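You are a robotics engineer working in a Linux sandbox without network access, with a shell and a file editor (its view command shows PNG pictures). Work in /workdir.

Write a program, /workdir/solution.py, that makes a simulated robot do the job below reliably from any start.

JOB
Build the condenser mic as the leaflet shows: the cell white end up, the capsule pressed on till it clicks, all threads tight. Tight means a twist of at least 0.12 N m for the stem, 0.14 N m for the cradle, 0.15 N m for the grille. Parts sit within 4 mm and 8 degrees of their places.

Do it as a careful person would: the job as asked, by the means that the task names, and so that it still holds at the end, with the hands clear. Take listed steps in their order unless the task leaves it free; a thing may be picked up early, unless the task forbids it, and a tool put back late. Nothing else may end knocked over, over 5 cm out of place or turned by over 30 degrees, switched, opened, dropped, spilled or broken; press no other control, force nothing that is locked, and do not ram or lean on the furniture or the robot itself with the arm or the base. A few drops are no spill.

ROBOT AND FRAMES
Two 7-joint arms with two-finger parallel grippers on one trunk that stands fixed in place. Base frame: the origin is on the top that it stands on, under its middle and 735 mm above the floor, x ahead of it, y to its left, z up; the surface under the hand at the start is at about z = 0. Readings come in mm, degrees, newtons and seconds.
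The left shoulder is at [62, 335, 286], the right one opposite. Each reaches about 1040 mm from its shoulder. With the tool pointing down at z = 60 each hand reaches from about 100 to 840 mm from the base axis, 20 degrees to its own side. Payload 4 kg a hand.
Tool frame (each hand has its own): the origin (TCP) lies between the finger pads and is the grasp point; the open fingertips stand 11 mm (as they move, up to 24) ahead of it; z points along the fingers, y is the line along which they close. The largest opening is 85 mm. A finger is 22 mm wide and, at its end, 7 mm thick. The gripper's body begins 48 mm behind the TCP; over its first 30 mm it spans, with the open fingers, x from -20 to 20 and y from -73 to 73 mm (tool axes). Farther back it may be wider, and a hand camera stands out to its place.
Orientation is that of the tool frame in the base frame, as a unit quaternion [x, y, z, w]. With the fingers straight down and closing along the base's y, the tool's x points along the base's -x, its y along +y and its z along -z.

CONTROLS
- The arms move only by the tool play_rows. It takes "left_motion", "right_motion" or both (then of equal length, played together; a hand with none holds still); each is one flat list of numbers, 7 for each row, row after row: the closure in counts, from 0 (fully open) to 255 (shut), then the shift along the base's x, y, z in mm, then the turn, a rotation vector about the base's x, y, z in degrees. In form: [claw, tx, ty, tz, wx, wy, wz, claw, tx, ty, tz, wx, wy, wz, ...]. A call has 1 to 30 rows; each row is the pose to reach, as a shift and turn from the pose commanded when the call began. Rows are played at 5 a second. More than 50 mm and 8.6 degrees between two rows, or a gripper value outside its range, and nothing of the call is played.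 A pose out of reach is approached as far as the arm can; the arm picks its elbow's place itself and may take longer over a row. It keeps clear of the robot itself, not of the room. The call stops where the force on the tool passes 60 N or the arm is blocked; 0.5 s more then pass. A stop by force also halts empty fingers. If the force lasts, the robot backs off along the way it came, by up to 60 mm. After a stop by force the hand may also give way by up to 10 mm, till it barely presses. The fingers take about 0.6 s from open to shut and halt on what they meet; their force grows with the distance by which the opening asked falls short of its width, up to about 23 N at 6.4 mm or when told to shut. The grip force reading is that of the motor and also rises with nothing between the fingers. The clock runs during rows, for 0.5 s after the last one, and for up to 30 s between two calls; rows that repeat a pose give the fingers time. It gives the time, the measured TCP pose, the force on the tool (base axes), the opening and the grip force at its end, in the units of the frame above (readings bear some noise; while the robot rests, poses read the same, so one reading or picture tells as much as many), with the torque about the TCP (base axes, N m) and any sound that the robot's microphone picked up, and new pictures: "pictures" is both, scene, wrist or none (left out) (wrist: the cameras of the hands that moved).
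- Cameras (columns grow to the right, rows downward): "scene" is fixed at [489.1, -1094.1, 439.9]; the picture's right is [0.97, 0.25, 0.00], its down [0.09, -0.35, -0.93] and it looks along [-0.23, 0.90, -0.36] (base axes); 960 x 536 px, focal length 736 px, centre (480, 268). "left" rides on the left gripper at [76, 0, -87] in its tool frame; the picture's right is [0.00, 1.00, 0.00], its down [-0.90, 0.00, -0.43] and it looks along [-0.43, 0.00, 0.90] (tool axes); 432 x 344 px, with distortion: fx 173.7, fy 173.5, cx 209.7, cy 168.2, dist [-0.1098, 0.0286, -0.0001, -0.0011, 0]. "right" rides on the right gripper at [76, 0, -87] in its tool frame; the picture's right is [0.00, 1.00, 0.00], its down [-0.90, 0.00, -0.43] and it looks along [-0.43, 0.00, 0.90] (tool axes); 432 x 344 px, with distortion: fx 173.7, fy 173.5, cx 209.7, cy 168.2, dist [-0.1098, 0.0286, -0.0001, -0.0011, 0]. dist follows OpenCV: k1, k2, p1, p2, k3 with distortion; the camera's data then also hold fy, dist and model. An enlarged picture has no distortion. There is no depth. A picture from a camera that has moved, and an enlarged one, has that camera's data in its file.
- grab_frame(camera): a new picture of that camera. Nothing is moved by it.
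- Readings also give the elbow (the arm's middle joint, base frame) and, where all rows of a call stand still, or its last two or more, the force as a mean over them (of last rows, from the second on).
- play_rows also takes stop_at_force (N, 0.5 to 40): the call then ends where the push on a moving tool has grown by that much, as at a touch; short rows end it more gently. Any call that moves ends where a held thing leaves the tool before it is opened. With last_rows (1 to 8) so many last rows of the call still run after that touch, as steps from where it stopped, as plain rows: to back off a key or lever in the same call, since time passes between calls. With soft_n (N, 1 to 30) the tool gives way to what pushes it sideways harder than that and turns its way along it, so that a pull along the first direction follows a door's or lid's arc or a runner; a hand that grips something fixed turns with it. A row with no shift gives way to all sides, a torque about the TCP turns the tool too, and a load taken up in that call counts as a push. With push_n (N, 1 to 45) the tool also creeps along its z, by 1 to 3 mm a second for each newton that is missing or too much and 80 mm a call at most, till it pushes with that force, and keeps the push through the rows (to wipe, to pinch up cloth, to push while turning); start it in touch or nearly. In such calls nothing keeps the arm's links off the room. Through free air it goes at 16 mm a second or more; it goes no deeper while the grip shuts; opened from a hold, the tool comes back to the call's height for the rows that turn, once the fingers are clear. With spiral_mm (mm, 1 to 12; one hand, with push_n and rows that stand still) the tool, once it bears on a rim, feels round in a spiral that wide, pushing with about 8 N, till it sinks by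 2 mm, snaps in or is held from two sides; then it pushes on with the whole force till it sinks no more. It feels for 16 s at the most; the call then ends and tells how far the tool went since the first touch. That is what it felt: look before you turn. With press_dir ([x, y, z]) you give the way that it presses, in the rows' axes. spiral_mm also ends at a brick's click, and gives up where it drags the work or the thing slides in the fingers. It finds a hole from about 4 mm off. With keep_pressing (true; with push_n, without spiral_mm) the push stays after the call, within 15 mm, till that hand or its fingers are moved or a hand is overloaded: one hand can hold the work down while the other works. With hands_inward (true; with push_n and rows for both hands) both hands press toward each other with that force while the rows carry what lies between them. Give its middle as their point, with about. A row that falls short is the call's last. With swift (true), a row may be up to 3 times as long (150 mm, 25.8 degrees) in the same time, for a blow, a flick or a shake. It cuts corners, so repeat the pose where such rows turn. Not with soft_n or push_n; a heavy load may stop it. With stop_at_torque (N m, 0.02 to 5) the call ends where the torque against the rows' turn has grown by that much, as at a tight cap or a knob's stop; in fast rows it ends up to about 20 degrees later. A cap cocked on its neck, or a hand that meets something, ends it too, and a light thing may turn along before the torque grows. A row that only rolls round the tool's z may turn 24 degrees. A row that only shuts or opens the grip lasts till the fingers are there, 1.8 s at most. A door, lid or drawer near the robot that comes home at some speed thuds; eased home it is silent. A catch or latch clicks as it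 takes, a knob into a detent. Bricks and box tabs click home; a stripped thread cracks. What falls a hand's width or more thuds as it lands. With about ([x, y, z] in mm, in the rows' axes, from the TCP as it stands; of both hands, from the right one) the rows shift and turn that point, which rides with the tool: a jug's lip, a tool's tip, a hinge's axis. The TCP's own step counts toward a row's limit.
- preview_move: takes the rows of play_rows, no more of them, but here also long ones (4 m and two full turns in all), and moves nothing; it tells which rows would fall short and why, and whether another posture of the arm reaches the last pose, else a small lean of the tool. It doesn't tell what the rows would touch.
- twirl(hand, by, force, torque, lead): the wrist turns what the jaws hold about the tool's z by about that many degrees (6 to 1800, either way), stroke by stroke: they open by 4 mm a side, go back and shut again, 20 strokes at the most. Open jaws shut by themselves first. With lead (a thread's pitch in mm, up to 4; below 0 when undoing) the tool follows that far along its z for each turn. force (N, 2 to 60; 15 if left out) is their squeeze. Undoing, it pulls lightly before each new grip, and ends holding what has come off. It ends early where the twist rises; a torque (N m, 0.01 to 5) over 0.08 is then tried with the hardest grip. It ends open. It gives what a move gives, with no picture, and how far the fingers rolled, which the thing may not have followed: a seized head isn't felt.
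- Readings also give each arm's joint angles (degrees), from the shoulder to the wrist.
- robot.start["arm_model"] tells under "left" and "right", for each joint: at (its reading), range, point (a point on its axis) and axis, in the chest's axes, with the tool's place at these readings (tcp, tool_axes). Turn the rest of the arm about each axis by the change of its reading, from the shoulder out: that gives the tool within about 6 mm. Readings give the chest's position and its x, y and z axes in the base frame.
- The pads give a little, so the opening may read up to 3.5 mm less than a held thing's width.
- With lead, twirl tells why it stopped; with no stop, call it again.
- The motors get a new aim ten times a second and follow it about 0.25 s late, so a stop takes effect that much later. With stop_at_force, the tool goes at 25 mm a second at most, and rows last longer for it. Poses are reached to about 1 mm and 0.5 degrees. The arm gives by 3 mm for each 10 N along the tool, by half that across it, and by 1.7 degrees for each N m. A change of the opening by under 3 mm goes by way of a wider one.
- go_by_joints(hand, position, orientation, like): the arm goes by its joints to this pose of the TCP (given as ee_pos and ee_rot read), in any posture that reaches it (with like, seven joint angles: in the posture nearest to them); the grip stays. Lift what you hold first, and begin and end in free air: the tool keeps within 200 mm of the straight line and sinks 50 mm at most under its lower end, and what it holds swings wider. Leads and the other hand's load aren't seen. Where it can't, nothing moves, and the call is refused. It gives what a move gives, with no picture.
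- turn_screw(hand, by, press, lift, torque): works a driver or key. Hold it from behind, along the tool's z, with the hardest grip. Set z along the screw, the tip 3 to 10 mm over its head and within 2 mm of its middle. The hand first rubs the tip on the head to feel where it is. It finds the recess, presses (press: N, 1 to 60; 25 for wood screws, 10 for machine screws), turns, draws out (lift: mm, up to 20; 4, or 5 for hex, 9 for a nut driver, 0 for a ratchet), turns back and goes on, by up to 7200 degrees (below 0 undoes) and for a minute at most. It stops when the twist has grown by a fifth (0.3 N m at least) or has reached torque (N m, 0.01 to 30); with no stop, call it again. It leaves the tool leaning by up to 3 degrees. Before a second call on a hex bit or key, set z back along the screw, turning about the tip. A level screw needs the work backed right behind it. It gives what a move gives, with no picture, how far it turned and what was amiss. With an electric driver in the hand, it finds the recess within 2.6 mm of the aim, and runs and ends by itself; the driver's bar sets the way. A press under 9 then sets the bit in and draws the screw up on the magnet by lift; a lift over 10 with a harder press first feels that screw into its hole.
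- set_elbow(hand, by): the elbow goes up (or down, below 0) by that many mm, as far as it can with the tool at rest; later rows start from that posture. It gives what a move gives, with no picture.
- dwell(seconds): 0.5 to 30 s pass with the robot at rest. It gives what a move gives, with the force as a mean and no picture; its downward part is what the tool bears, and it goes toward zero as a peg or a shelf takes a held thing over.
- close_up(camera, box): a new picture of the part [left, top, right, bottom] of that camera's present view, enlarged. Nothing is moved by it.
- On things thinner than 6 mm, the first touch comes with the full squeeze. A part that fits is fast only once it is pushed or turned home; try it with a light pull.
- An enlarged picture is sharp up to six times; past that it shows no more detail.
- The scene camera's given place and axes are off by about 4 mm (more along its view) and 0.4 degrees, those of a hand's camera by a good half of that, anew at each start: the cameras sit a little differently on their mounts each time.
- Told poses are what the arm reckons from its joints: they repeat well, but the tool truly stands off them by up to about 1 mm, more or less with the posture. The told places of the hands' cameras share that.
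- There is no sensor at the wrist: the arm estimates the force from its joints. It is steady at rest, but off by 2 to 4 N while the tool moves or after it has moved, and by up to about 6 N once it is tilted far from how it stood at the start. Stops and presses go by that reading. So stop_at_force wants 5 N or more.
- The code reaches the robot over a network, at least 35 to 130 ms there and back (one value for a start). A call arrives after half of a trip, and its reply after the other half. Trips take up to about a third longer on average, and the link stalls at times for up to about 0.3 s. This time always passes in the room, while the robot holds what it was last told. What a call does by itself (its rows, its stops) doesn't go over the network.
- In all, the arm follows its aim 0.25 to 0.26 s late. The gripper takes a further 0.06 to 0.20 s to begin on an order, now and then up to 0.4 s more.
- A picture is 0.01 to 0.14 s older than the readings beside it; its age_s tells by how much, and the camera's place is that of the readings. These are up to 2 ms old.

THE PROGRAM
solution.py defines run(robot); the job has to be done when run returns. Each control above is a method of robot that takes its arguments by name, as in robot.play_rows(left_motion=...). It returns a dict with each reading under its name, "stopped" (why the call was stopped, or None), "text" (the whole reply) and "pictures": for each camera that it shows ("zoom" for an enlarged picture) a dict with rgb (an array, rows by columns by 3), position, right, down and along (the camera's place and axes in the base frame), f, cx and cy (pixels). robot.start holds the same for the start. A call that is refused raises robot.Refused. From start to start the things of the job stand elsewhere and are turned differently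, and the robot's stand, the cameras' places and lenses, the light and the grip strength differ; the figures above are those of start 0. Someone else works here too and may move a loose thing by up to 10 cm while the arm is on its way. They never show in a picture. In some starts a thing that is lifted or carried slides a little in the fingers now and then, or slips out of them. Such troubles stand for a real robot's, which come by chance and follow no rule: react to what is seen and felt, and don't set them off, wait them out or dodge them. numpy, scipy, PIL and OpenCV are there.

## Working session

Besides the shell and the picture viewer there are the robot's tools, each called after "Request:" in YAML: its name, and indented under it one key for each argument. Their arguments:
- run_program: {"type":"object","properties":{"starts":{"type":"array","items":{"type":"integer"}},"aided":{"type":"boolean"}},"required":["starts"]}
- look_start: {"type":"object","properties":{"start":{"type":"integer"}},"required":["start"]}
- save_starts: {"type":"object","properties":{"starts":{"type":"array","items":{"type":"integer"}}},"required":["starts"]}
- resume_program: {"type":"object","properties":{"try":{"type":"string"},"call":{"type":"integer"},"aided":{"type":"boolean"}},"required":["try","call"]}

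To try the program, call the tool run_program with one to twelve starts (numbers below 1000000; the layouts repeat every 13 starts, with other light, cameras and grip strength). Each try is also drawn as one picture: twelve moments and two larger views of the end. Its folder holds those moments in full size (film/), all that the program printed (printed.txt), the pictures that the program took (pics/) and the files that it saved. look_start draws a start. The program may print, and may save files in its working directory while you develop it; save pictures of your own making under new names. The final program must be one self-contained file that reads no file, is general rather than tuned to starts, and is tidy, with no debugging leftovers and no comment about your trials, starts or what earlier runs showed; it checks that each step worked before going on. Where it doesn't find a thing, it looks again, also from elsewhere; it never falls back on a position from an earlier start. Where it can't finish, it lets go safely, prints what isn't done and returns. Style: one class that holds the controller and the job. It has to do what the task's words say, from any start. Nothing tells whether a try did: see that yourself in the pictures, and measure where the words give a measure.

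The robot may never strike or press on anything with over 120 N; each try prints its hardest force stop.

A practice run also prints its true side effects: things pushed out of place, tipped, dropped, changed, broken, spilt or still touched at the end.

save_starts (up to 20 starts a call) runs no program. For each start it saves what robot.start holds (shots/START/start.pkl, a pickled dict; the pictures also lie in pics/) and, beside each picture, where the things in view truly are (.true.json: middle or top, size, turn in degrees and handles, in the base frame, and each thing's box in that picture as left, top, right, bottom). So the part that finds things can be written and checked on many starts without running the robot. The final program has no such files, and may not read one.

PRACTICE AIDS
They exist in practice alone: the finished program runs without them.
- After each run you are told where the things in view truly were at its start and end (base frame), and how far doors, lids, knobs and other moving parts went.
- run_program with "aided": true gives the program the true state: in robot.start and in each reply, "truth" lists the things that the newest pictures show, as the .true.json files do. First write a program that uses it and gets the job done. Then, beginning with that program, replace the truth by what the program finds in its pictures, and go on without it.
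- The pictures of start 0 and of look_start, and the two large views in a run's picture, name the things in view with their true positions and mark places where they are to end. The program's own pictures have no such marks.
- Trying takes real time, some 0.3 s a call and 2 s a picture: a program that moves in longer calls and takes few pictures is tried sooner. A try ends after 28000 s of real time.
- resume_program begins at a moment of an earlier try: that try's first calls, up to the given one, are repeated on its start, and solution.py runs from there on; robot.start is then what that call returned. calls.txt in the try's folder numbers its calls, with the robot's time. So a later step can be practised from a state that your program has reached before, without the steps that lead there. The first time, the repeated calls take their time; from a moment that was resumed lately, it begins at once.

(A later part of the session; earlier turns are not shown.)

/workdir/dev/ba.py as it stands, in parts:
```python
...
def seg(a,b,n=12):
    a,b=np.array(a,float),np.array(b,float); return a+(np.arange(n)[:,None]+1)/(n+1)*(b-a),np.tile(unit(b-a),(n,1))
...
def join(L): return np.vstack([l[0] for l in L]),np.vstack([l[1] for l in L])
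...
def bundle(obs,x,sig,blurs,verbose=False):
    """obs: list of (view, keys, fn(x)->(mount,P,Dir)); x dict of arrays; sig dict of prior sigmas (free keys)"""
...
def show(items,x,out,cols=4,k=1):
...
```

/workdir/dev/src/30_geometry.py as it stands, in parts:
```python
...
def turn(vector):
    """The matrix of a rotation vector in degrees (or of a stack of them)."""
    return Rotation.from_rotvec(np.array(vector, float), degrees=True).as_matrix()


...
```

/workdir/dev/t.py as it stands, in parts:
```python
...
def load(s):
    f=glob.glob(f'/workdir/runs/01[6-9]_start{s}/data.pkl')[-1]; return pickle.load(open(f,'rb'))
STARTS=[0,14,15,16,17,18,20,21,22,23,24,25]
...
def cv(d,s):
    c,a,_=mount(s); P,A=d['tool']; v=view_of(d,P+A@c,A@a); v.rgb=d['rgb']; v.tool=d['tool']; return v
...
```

View /workdir/pics/d21.png

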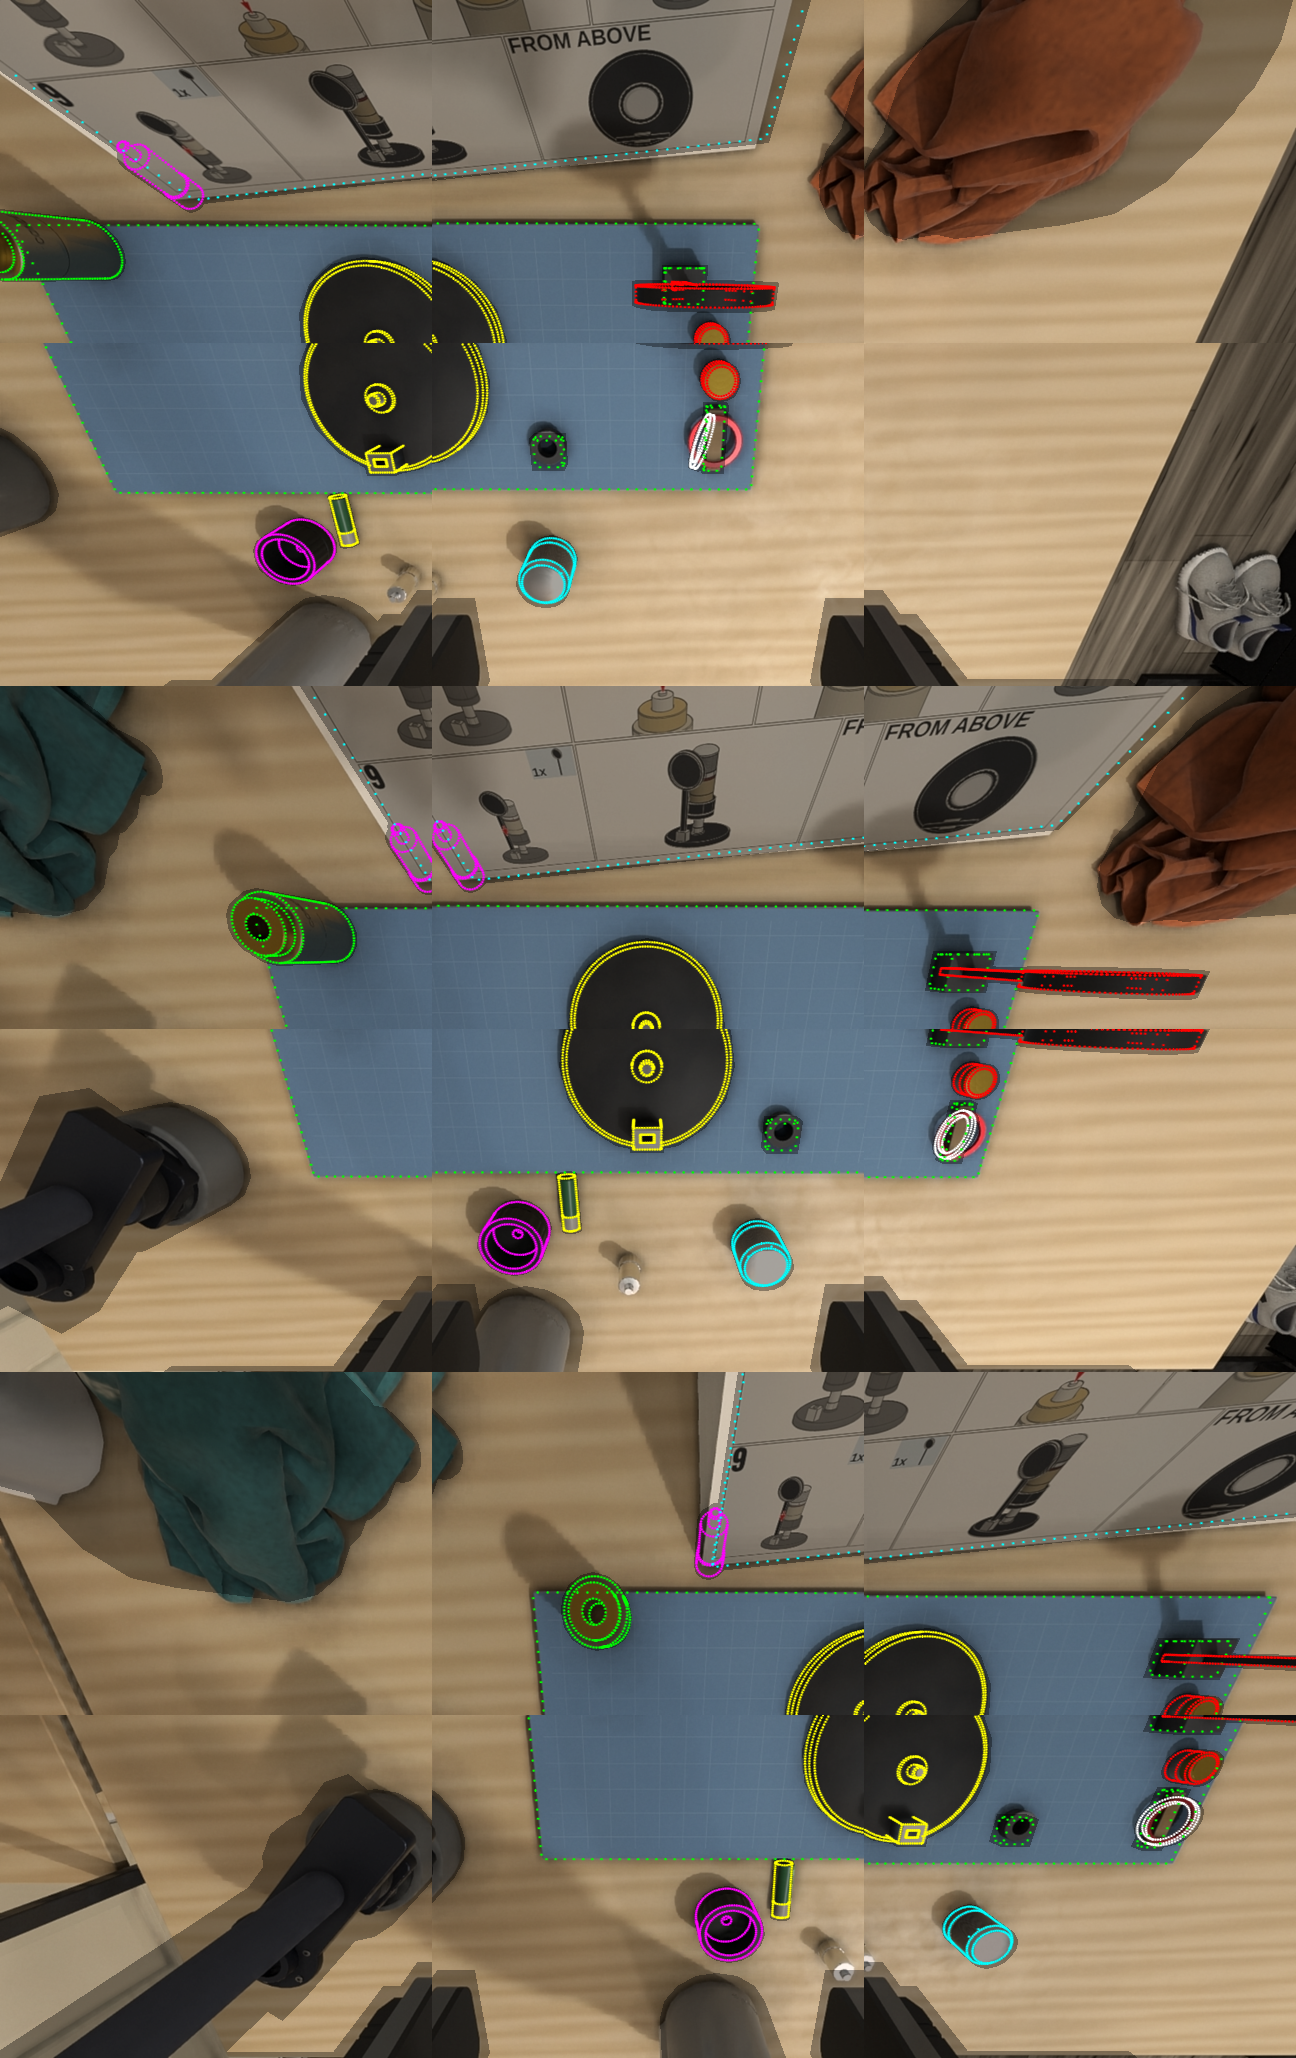

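```bash
cd /workdir/dev; cat > cal4.py <<'E'
from ba import *
# half width, lean, inner half width, inner bottom, row line, bottom z, base y
x={'g':[210,27,203,6,92,2]}; sig={'g':[2,3,3,3,8,2]}; obs=[];items=[]
for s in STARTS:
    D=load(s); L=D['truth']['leaflet']; V=[cv(d,s) for d in D['data'] if d['tag']=='survey']
    x[f'p{s}']=[1,-94,0]; sig[f'p{s}']=[1,1,.4]
    for v in [V[i] for i in (0,1,6,7,8,13,14)]:
        def fn(x,s=s,L=L):
            w,lean,wi,b,row,z0=x['g']; p=x[f'p{s}']
            P,Dd=join([seg((-w,0,0),(w,0,0),50),seg((-wi,0,b),(wi,0,b),50),seg((-wi,0,row),(wi,0,row),40)]+[seg((k*a,0,b),(k*a,0,150),20) for k in(-1,1) for a in(w,wi)])
            A=turn([0,0,L['yaw']+p[2]]); R=A@turn([-lean,0,0])
            return np.zeros(6),P@R.T+np.array(L['centre'])*[1,1,0]+A@[p[0],p[1],z0],Dd@R.T
        obs.append((v,['g',f'p{s}'],fn)); items.append((v.rgb,obs[-1]))
y,sup=bundle(obs,x,sig,[2.5,2,2,1.5,1.5,1,1,1,.7,.7,.5,.5],True); print(y['g']); print(np.array([y[f'p{s}'] for s in STARTS]).T)
show([items[i] for i in (1,2,3,4,50,51,52,53)],y,'/workdir/pics/a.png')
E
python3 cal4.py | tail -6
```

```text
0.5 0.19788501646223322
0.5 0.19790057057777
[210.61  29.41 201.25   7.42  88.14   5.64]
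[[  0.8    1.29   1.25  -0.4   -0.28   0.17  -1.57   1.22   0.43  -0.55   0.28  -1.09]
 [-95.22 -93.63 -93.68 -94.85 -95.02 -94.91 -95.52 -95.87 -95.28 -96.45 -94.62 -94.22]
 [ -0.08  -0.2   -0.11   0.18  -0.12  -0.09  -0.35   0.44  -0.28  -0.2    0.45   0.46]]
```

View /workdir/pics/a.png

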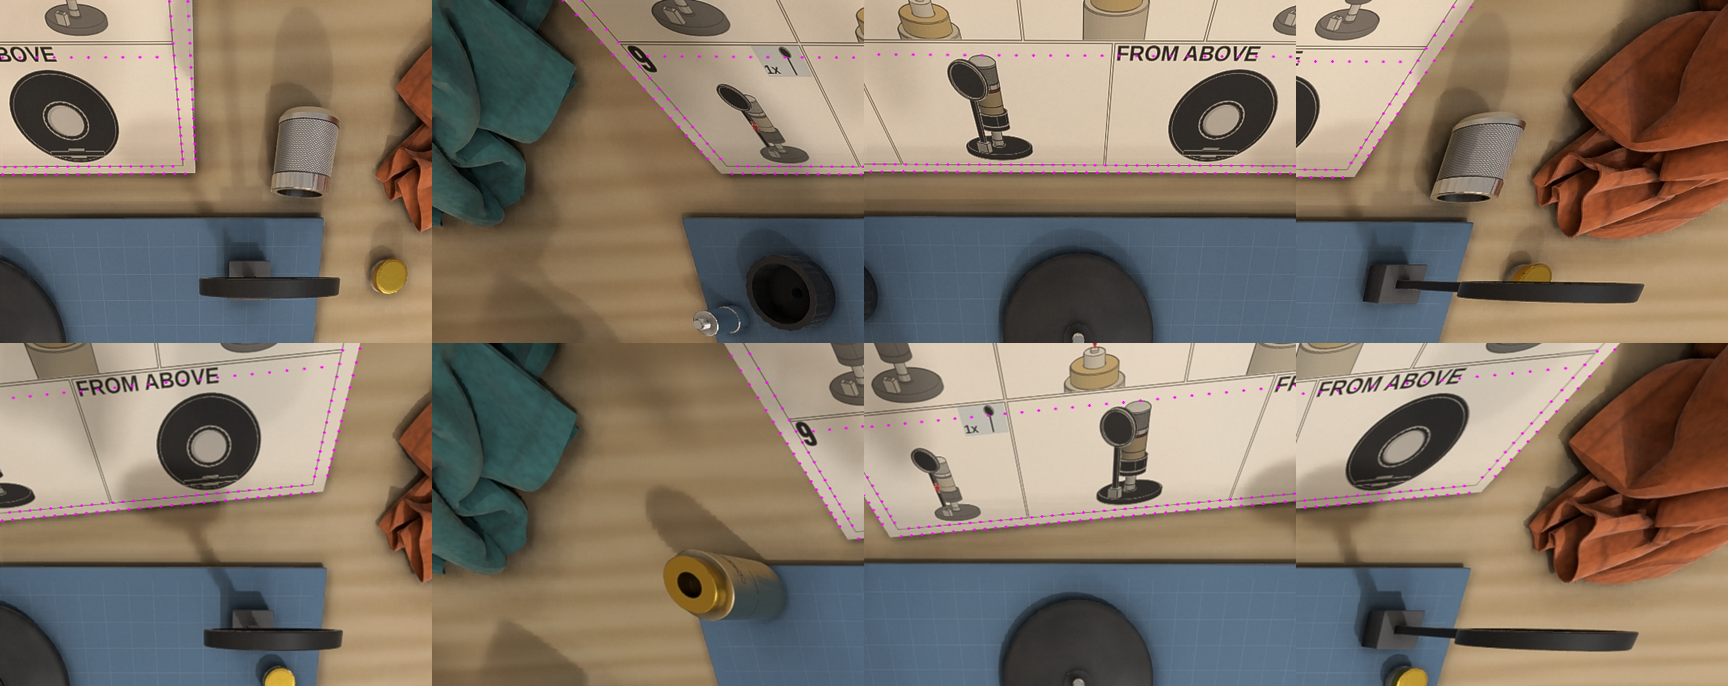

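```bash
cd /workdir/dev; ls -la . src; wc -l src/*; cat build.sh; cat src/10_head.py src/20_kit.py
```

```text
.:
total 1360
drwxr-xr-x 4 agent agent    4096 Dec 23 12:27 .
drwxr-xr-x 7 agent agent    4096 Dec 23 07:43 ..
drwxr-xr-x 2 agent agent    4096 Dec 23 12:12 __pycache__
-rw-r--r-- 1 agent agent    2853 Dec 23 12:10 ba.py
-rwxr-xr-x 1 agent agent      76 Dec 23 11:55 build.sh
-rw-r--r-- 1 agent agent    2046 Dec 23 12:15 cal1.pkl
-rw-r--r-- 1 agent agent    1220 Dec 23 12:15 cal1.py
-rw-r--r-- 1 agent agent    1227 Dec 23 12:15 cal2.pkl
-rw-r--r-- 1 agent agent    1750 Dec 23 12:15 cal2.py
-rw-r--r-- 1 agent agent    1609 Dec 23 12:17 cal3.py
-rw-r--r-- 1 agent agent    1048 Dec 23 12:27 cal4.py
-rw-r--r-- 1 agent agent    4388 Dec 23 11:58 col.py
-rw-r--r-- 1 agent agent    2702 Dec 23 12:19 cstat.py
-rw-r--r-- 1 agent agent    1801 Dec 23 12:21 det.py
-rw-r--r-- 1 agent agent   47360 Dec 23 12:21 mic.py
-rw-r--r-- 1 agent agent    3858 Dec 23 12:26 o1.txt
-rw-r--r-- 1 agent agent    3937 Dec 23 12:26 o2.txt
drwxr-xr-x 2 agent agent    4096 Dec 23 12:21 src
-rw-r--r-- 1 agent agent 1251108 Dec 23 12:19 stat.pkl
-rw-r--r-- 1 agent agent    3326 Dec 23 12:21 t.py
-rw-r--r-- 1 agent agent     334 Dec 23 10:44 v.py
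-rw-r--r-- 1 agent agent    5826 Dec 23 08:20 x.py

src:
total 72
drwxr-xr-x 2 agent agent  4096 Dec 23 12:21 .
drwxr-xr-x 4 agent agent  4096 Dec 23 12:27 ..
-rw-r--r-- 1 agent agent   809 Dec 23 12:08 10_head.py
-rw-r--r-- 1 agent agent  3971 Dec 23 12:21 20_kit.py
-rw-r--r-- 1 agent agent  8320 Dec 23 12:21 30_geometry.py
-rw-r--r-- 1 agent agent  7068 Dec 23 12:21 40_shapes.py
-rw-r--r-- 1 agent agent  4955 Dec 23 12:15 45_sight.py
-rw-r--r-- 1 agent agent  9926 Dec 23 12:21 47_find.py
-rw-r--r-- 1 agent agent 12311 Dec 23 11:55 50_motion.py
   23 src/10_head.py
   61 src/20_kit.py
  184 src/30_geometry.py
  162 src/40_shapes.py
   86 src/45_sight.py
  180 src/47_find.py
  228 src/50_motion.py
  924 total
#!/bin/bash
cd /workdir/dev; cat src/*.py > mic.py; python3 -c "import mic"
"""Builds the condenser microphone that the leaflet shows.

One hand does the assembly and finds everything with its own camera: the known shapes of the
parts are fitted to the edges and colours in its pictures. A part that lies, leans or can't be
taken from straight above is first stood up on a free spot. The other hand fetches what the first
can't reach and holds the body while the grille is tightened.

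Lengths are in mm, angles in degrees, forces in N, twists in N m.
"""
import functools
import heapq
from types import SimpleNamespace as Record

import cv2
import numpy as np
from scipy import ndimage
from scipy.spatial.transform import Rotation

HANDS = ("left", "right")
UP = np.array([0.0, 0.0, 1.0])
CORNERS = np.array([(x, y, z) for x in (-1, 1) for y in (-1, 1) for z in (-1, 1)])
OPEN = 85.1

# ---------------------------------------------------------------------------------------------
# The kit. A round thing is an outline of (radius, height, finish up to the next corner), from the
# middle of its underside round to the middle of its top. Blocks are (middle, half sizes).
# ---------------------------------------------------------------------------------------------
OUTLINES = {
    "stem": [(0, 12, "bore"), (4.8, 12, "bore"), (4.8, 0, "steel"), (10.3, 0, "steel"),
             (10.3, 12, "steel"), (9.45, 12.4, "steel"), (9.45, 39.5, "steel"), (4, 40.3, "steel"),
             (4, 48.2, "steel"), (3.05, 49, "steel"), (0, 49, None)],
    "cradle": [(4.3, 11, "dark"), (4.3, 0, "dark"), (26.8, 0, "dark"), (26.8, 36, "dark"),
               (21.7, 36, "dark"), (21.7, 11, "dark"), (4.3, 11, None)],
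    "body": [(0, 0, "brass"), (21.05, 0, "brass"), (21.05, 69.1, "brass"), (16.5, 70.3, "gold"),
             (16.5, 80.3, "gold"), (7.5, 81, "bore"), (7.5, 40, "bore"), (0, 40, None)],
    "cell": [(0, 0, "steel"), (7.05, 0, "green"), (7.05, 36, "white"), (7.05, 49, "white"),
             (2.7, 49.2, "steel"), (2.7, 50.7, "steel"), (0, 50.7, None)],
    "capsule": [(0, 10, "bore"), (7.5, 10, "bore"), (7.5, 0, "white"), (12.8, 0, "white"),
                (12.8, 9.6, "gold"), (12.95, 17.8, "gold"), (10.65, 19, "gold"), (0, 19, None)],
    "ring": [(17.3, 0, "red"), (21.55, 0, "red"), (21.55, 3.2, "red"), (17.3, 3.9, "red"),
             (17.3, 0, None)],
    "grille": [(0, 40, "bore"), (16.8, 40, "bore"), (16.8, 0, "steel"), (21.45, 0, "steel"),
               (21.45, 9.5, "steel"), (21.45, 43.3, "steel"), (18.2, 47.2, "steel"), (0, 49, None)],
    "filter": [(0, 3, "dark"), (32, 3, "dark"), (32, 0, "dark"), (36, 0, "dark"), (36, 8, "dark"),
               (32, 8, "dark"), (32, 5, "dark"), (0, 5, None)],
    "foot": [(0, 0, "dark"), (64.3, 0, "dark"), (64.3, 11.2, "dark"), (61, 14, "dark"),
             (11.3, 14, "dark"), (11.3, 18, "dark"), (5, 18, "steel"), (5, 28.5, "steel"),
             (4.1, 29.4, "steel"), (0, 29.4, None)],
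}
BLOCKS = {
    "foot": [((0, -49.4, 26), (10.6, 8.4, 13.3)), ((0, -49.4, 39.4), (5.15, 3.15, 0.01))],
    "filter": [((0, -95, 4), (4.6, 59, 2.6))],
    "board": [((0, 0, 4.5), (280, 90, 4.5)), ((220, 45, 22), (15, 13, 13)),
              ((245, -45, 13), (7, 26, 4)), ((110, -55, 16), (11, 11, 7))],
    "leaflet": [((0, 2, 148.5), (210, 2, 148.5))],
}
LINES = {"fingers": [((x0, side * y0, z0), (x1, side * y1, z1)) for side in (-1, 1)
                     for x0, y0, z0, x1, y1, z1 in ((11.5, 44.15, -25, 11.5, 44.15, 5),
                                                    (11.5, 49.25, -25, 11.5, 49.25, 5),
                                                    (-11.1, 43, -14, -11.1, 43, 5),
                                                    (-6, 43, 10.45, 6, 43, 10.45),
                                                    (11.5, 44.7, -27.8, 11.5, 48.7, -27.8))]}
SPACING = {"fingers": 1.0, "board": 8.0, "leaflet": 8.0}
# Each finish's tones beside those of the table's wood, and their spread
FINISHES = {
    "wood": ((-0.1, 0, 0), (0.35, 0.035, 0.05)),
    "blue": ((-0.4, -0.33, 0.39), (0.35, 0.045, 0.045)),
    "paper": ((0.2, -0.07, 0.14), (0.3, 0.025, 0.03)),
    "white": ((0.1, -0.09, 0.16), (0.35, 0.05, 0.06)),
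    "steel": ((0.1, -0.12, 0.21), (0.4, 0.05, 0.06)),
    "brass": ((-0.1, -0.03, 0.0), (0.5, 0.06, 0.14)),
    "gold": ((-0.25, 0.07, -0.62), (0.45, 0.1, 0.25)),
    "green": ((-0.8, -0.55, -0.1), (0.35, 0.2, 0.18)),
    "red": ((-0.5, 0.9, 0.33), (0.45, 0.3, 0.1)),
    "dark": ((-1.4, -0.12, 0.21), (0.45, 0.06, 0.09)),
    "bore": ((-1.6, 0, -0.1), (0.5, 0.2, 0.4)),
}
MIRRORS = ("steel", "brass", "gold")
LOOSE = ("cradle", "body", "grille", "cell", "capsule", "ring", "stem")  # the plainest to see first
LEAFLET_LEAN = 27.0
BOARD_HALF = np.array([280.0, 90.0])
BOARD_TOP = 9.0
WALL = 430.0  # nothing reaches farther behind the board's middle line than this
```

```bash
cd /workdir/dev; cat src/30_geometry.py src/40_shapes.py
```

```text
# ---------------------------------------------------------------------------------------------
# Geometry
# ---------------------------------------------------------------------------------------------
def norm(v):
    return np.linalg.norm(v, axis=-1)


def unit(v):
    v = np.asarray(v, float)
    return v / np.maximum(norm(v), 1e-9)[..., None]


def turn(vector):
    """The matrix of a rotation vector in degrees (or of a stack of them)."""
    return Rotation.from_rotvec(np.array(vector, float), degrees=True).as_matrix()


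def turn_between(start, end):
    """The rotation vector that takes the axes `start` to the axes `end`."""
    return Rotation.from_matrix(end @ start.T).as_rotvec(degrees=True)


def angle_between(a, b):
    return np.degrees(np.arccos(np.clip(np.sum(unit(a) * unit(b), -1), -1, 1)))


def heading(angle):
    a = np.radians(angle)
    return np.stack([np.cos(a), np.sin(a), 0 * a], -1)


def axes_along(z):
    """Some axes (as columns) whose third is z."""
    z = unit(z)
    helper = np.where(np.abs(z[..., :1]) < 0.9, [1.0, 0, 0], [0, 1.0, 0])
    y = unit(np.cross(z, helper))
    return np.stack([np.cross(y, z), y, z], -1)


def fingers_down(yaw):
    """Tool axes with the fingers down and the camera's side toward the heading `yaw`."""
    x = heading(np.asarray(yaw, float))
    z = np.broadcast_to(-UP, x.shape)
    return np.stack([x, np.cross(z, x), z], -1)


def box(centre, axes, half):
    return Record(round=False, centre=np.asarray(centre, float), axes=axes, half=np.array(half))


def rod(start, end, radius):
    start, end = np.asarray(start, float), np.asarray(end, float)
    return Record(round=True, centre=(start + end) / 2, axes=axes_along(end - start),
                  half=np.array([radius, radius, norm(end - start) / 2]))


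def distance(solid, points):
    """Signed distance of points from a box or a rod."""
    local = (points - solid.centre) @ solid.axes
    if solid.round:
        excess = np.stack([np.hypot(local[..., 0], local[..., 1]), np.abs(local[..., 2])], -1)
        excess -= solid.half[1:]
    else:
        excess = np.abs(local) - solid.half
    return norm(np.maximum(excess, 0)) + np.minimum(excess.max(-1), 0)


def gap(solids, points, radii):
    """The least gap between the solids and a cloud of balls (last axis), for each cloud."""
    least = np.full(points.shape[:-2], 1e3)
    if least.size:
        flat = points.reshape(-1, 3)
        low, high = flat.min(0) - 120, flat.max(0) + 120
        for solid in solids:
            reach = np.abs(solid.axes) @ solid.half
            if np.all(solid.centre + reach > low) and np.all(solid.centre - reach < high):
                least = np.minimum(least, (distance(solid, points) - radii).min(-1))
    return least


def placed(points, position, axes):
    """Points given in a frame, for a pose of that frame or a stack of poses."""
    return np.asarray(position)[..., None, :] + points @ np.swapaxes(axes, -1, -2)


def tip_reach(opening):
    """How far the fingertips stand ahead of the TCP."""
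    return np.sqrt(57.15 ** 2 - (opening / 2 - 5.5) ** 2) - 32.8


def finger_solids(position, axes, opening):
    """The fingers and the palm, as they hide things from the hand's camera."""
    y, tip = opening / 2, tip_reach(opening)
    blocks = [((0, y + 3.5, tip - 19), (11.5, 3.5, 19)), ((0, y + 9, tip - 25), (8, 5, 19)),
              ((0, y + 20, tip - 52), (14, 20, 16)), ((0, 37, -70), (20, 37, 20))]
    return [box(position + axes @ (np.array(centre) * (1, side, 1)), axes, half)
            for centre, half in blocks for side in (-1, 1)]


def hand_balls(opening):
    """The gripper, its camera and the wrist as balls in the tool frame: x, y, z, radius."""
    y, tip = opening / 2, tip_reach(opening)
    finger = [(x, y + dy, tip, 0) for x in (-11, 0, 11) for dy in (0, 7)]
    finger += [(x, y + 3.5, tip - back, 3.5) for x in (-7.5, 0, 7.5) for back in (4, 11, 19, 28)]
    finger += [(x, y + 7, tip - back, 6.5) for x in (-5, 5) for back in (11, 20, 29, 37)]
    finger += [(x, y + dy, tip - back, 9) for x in (-6, 6) for dy, back in ((9, 44), (18, 47))]
    for t in (0, 0.33, 0.67, 1):
        outer = np.interp(t, (0, 1), (y + 26, 57)), np.interp(t, (0, 1), (tip - 50, -62 - 0.6 * y))
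        inner = np.interp(t, (0, 1), (y + 7, 13)), np.interp(t, (0, 1), (tip - 44, -75))
        finger += [(x, *outer, 10) for x in (-6, 6)] + [(x, *inner, 7) for x in (-13, 13)]
    side = finger + [(0, 8, -68, 20), (0, 22, -86, 23), (-42, 7, -95, 16), (-42, 7, -111, 16),
                     (80, 6, -100, 22), (58, 28, -151, 23)]
    middle = [(50, 0, -118, 12), (58, 0, -151, 23), (0, 0, -125, 41), (0, 0, -155, 45)]
    middle += [(0, 0, z, 50) for z in (-190, -230, -270, -310)]
    return np.vstack([side, np.array(side) * [1, -1, 1, 1], middle])


# ---------------------------------------------------------------------------------------------
# The arms
# ---------------------------------------------------------------------------------------------
def arm_from(model, chest, chest_axes):
    """An arm's joints and tool in the base frame, restated for all joints at zero."""
    arm = Record(points=np.array(model["point"]) @ chest_axes + chest,
                 axes=unit(np.array(model["axis"]) @ chest_axes),
                 tcp=np.array(model["tcp"]) @ chest_axes + chest,
                 tool=(np.array(model["tool_axes"]) @ chest_axes).T,
                 limits=np.array(model["range"]))
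    arm.tcp, arm.tool, arm.points, arm.axes = forward(arm, -np.array(model["at"]))
    arm.signs = np.sign([arm.axes[i, 1 if i % 2 else 2] for i in range(7)])
    arm.shoulder = np.append(arm.points[0, :2], arm.points[1, 2])
    arm.lengths = np.diff([arm.points[1, 2], arm.points[3, 2], arm.points[5, 2], arm.tcp[2]])
    return arm


def forward(arm, angles):
    """TCP, tool axes, joint places and joint axes for a posture or a stack of postures."""
    angles = np.asarray(angles, float)
    rotation = np.broadcast_to(np.eye(3), angles.shape[:-1] + (3, 3))
    shift = np.zeros(angles.shape[:-1] + (3,))
    points, axes = [], []
    for i, (point, axis) in enumerate(zip(arm.points, arm.axes)):
        points.append(rotation @ point + shift)
        axes.append(rotation @ axis)
        rotation = rotation @ turn(angles[..., i, None] * axis)
        shift = points[-1] - rotation @ point
    return rotation @ arm.tcp + shift, rotation @ arm.tool, np.stack(points, -2), np.stack(axes, -2)


def inverse(arm, positions, axes, flipped=False):
    """Elbow-up postures for a stack of tool poses, and how far each stays from the joints' ends."""
    upper, fore, hand = arm.lengths
    aim = np.array(positions, float)
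    for _ in range(2):
        wrist = aim - hand * axes[:, :, 2] - arm.shoulder
        span = norm(wrist)
        bend = np.arccos(np.clip((span ** 2 - upper ** 2 - fore ** 2) / (2 * upper * fore), -1, 1))
        swing = np.arctan2(wrist[:, 1], wrist[:, 0])
        lean = (np.arctan2(norm(wrist[:, :2]), wrist[:, 2])
                - np.arctan2(fore * np.sin(bend), upper + fore * np.cos(bend)))
        forearm = Rotation.from_euler("ZY", np.c_[swing, lean + bend]).as_matrix()
        rest = np.swapaxes(forearm, 1, 2) @ axes @ arm.tool.T
        way = -1 if flipped else 1
        roll = np.arctan2(way * rest[:, 1, 2], way * rest[:, 0, 2])
        pitch = way * np.arccos(np.clip(rest[:, 2, 2], -1, 1))
        twist = np.arctan2(way * rest[:, 2, 1], -way * rest[:, 2, 0])
        angles = np.degrees(np.c_[swing, lean, 0 * lean, bend, roll, pitch, twist]) * arm.signs
        aim += np.clip(positions - forward(arm, angles)[0], -20, 20)
    room = np.minimum(angles - arm.limits[:, 0], arm.limits[:, 1] - angles)
    return angles, (room - [10, 8, 0, 3, 15, 6, 20] - [0, 0, 0, 12, 0, 0, 0]
                    * (angles < 60)).min(1)


def link_balls(points):
    """Centres of balls along the upper arm and the forearm, from the joints' places."""
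    t = np.linspace(0, 1, 7)[:, None]
    shoulder, elbow, wrist = (points[..., i, None, :] for i in (1, 3, 5))
    return np.concatenate([shoulder + t[2:] * (elbow - shoulder), elbow + t[1:] * (wrist - elbow)], -2)


TRUNK = [rod((0, 0, 0), (0, 0, 90), 50), box((-29, 0, 96), np.eye(3), (98, 36, 13)),
         rod((-15, 0, 100), (-245, 0, 1100), 30)]
LINK_RADIUS = 55.0


# ---------------------------------------------------------------------------------------------
# Things: a name from the kit, a base point and axes
# ---------------------------------------------------------------------------------------------
def thing_at(name, base, axes):
    return Record(name=name, base=np.array(base, float), axes=axes)


@functools.cache
def outline_of(name):
    return np.array([corner[:2] for corner in OUTLINES.get(name, [(0, 0)])], float)


def size_of(name):
    """A round thing's radius and length."""
    return outline_of(name).max(0)


def middle_of(thing):
    return thing.base + thing.axes[:, 2] * size_of(thing.name)[1] / 2


def ring_of(count):
    return heading(np.arange(count) * 360 / count)


@functools.cache
def section_of(name):
    """The inside of an outline as a picture, four pixels to the mm."""
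    section = np.zeros((400, 400), np.uint8)
    cv2.fillPoly(section, [np.round(np.where(outline_of(name) == 0, (-9, 0), outline_of(name)) * 4
                                    + (0, 8)).astype(np.int32)], 1)
    return cv2.erode(section, np.ones((3, 3))) > 0


def is_hidden(name, points, eye):
    """Which of its own points a thing hides from an eye, all in the thing's frame."""
    steps = np.geomspace(1, 90, 28)[:, None, None]
    sight = points + steps * unit(eye - points)
    radius = np.clip(np.round(4 * norm(sight[..., :2])), 0, 399).astype(int)
    height = np.clip(np.round(4 * sight[..., 2] + 8), 0, 399).astype(int)
    hidden = section_of(name)[height, radius]
    for centre, half in BLOCKS.get(name, []):
        hidden |= np.all(np.abs(sight - centre) < np.array(half) - 0.15, -1)
    return hidden.any(0)


@functools.cache
def creases_of(name, spacing):
    """Points along a thing's own edges, and the edges' directions."""
    points, directions = [np.zeros((0, 3))], [np.zeros((0, 3))]
    for radius, height in np.unique(outline_of(name), axis=0):
        if radius:
            ring = ring_of(max(12, int(2 * np.pi * radius / spacing)))
            points.append(radius * ring + height * UP)
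            directions.append(np.cross(UP, ring))
    lines = list(LINES.get(name, []))
    for centre, half in BLOCKS.get(name, []):
        lines += [(centre + a * half, centre + b * half) for a in CORNERS for b in CORNERS
                  if np.sum(a < b) == 1 and np.all(a <= b)]
    for start, end in np.array(lines, float):
        count = int(norm(end - start) / spacing) + 1
        points.append(start + (np.arange(count)[:, None] + 0.5) / count * (end - start))
        directions.append(np.tile(unit(end - start), (count, 1)))
    return np.vstack(points), np.vstack(directions)


def edges_of(name, eye, spacing):
    """The edges and flanks of a thing that an eye sees, in the thing's frame."""
    points, directions = ([part] for part in creases_of(name, spacing))
    outline, far = outline_of(name), max(norm(eye[:2]), 1e-3)
    for (radius, low), (next_radius, high) in zip(outline, outline[1:]):
        if abs(radius - next_radius) < 0.2 and high > low + 2 and radius < far:
            heights = np.arange(low + 1, high, spacing)[:, None]
            for side in (-1, 1):
                angle = np.arctan2(eye[1], eye[0]) + side * np.arccos(radius / far)
                points.append(radius * heading(np.degrees(angle)) + heights * UP)
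                directions.append(UP + 0 * heights)
    points, directions = np.vstack(points), np.vstack(directions)
    seen = ~is_hidden(name, points, eye)
    return points[seen], directions[seen]


@functools.cache
def skin_of(name):
    """Patches of a round thing's surface: middles, normals, areas and finishes."""
    patches = []
    for (*start, finish), (*end, _) in zip(OUTLINES[name], OUTLINES[name][1:]):
        side = np.subtract(end, start)
        spacing = 2.5 + size_of(name)[0] / 7
        count = int(norm(side) / spacing) + 1
        for radius, height in start + (np.arange(count)[:, None] + 0.5) / count * side:
            ring = ring_of(max(5, int(2 * np.pi * radius / spacing)))
            area = 2 * np.pi * radius * norm(side) / count / len(ring)
            patches += [(radius * out + height * UP, unit(side[1] * out - side[0] * UP), area, finish)
                        for out in ring]
    return tuple(np.array(column) for column in zip(*patches))


@functools.cache
def skin_seen(name, slant):
    """The patches that an eye sees from `slant` degrees off the axis, toward the thing's x."""
    points, normals, areas, finishes = skin_of(name)
    toward = turn((0, slant, 0)) @ UP
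    facing = normals @ toward
    seen = (facing > 0.15) & ~is_hidden(name, points, 400 * toward)
    return Record(points=points[seen], areas=(areas * facing)[seen],
                  mirrored=(2 * facing[:, None] * normals - toward)[seen],
                  is_mirror=np.isin(finishes[seen], MIRRORS),
                  finishes=np.array([list(FINISHES).index(finish) for finish in finishes[seen]]))


@functools.cache
def rods_of(name):
    """A round thing as a stack of rods: (low end, high end, radius) for each."""
    outline, rods = outline_of(name), []
    for (radius, low), (next_radius, high) in zip(outline, outline[1:]):
        if high > low:
            radius = max(radius, next_radius)
            if rods and rods[-1][2] - radius < 2:
                rods[-1] = (rods[-1][0], high, max(radius, rods[-1][2]))
            elif radius:
                rods.append((low, high, radius))
    return rods


def solids_of(thing):
    axis = thing.axes[:, 2]
    solids = [rod(thing.base + low * axis, thing.base + high * axis, radius)
              for low, high, radius in rods_of(thing.name)]
    return solids + [box(thing.base + thing.axes @ centre, thing.axes, half)
                     for centre, half in BLOCKS.get(thing.name, [])]


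@functools.cache
def shell_of(name):
    """Points on the outside of a thing, close enough together to stand for it."""
    points = [radius * ring_of(12) + height * UP for low, high, radius in rods_of(name)
              for height in np.linspace(low, high, int((high - low) / 12) + 2)]
    points += [np.vstack([share * size_of(name)[0] * ring_of(8) for share in (0.3, 0.65)])]
    points += [centre + CORNERS * half * (1, share, 1) for centre, half in BLOCKS.get(name, [])
               for share in (0.3, 0.65, 1)]
    return np.vstack(points)


def balls_of(thing):
    points = placed(shell_of(thing.name), thing.base, thing.axes)
    return np.c_[points, np.zeros(len(points))]


def ground_height(board, points):
    """The height of the table or the board under points."""
    local = np.abs((points - board.base) @ board.axes)[..., :2]
    return np.where(np.all(local < BOARD_HALF, -1), BOARD_TOP, 0.0)


def resting_bases(name, board, middles, axes):
    """The bases of a thing let down on the table or the board, for stacks of places and axes."""
    bases = middles - axes[..., 2] * size_of(name)[1] / 2
    shell = placed(shell_of(name), bases, axes)
    return bases + (ground_height(board, shell) - shell[..., 2]).max(-1)[..., None] * UP
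```

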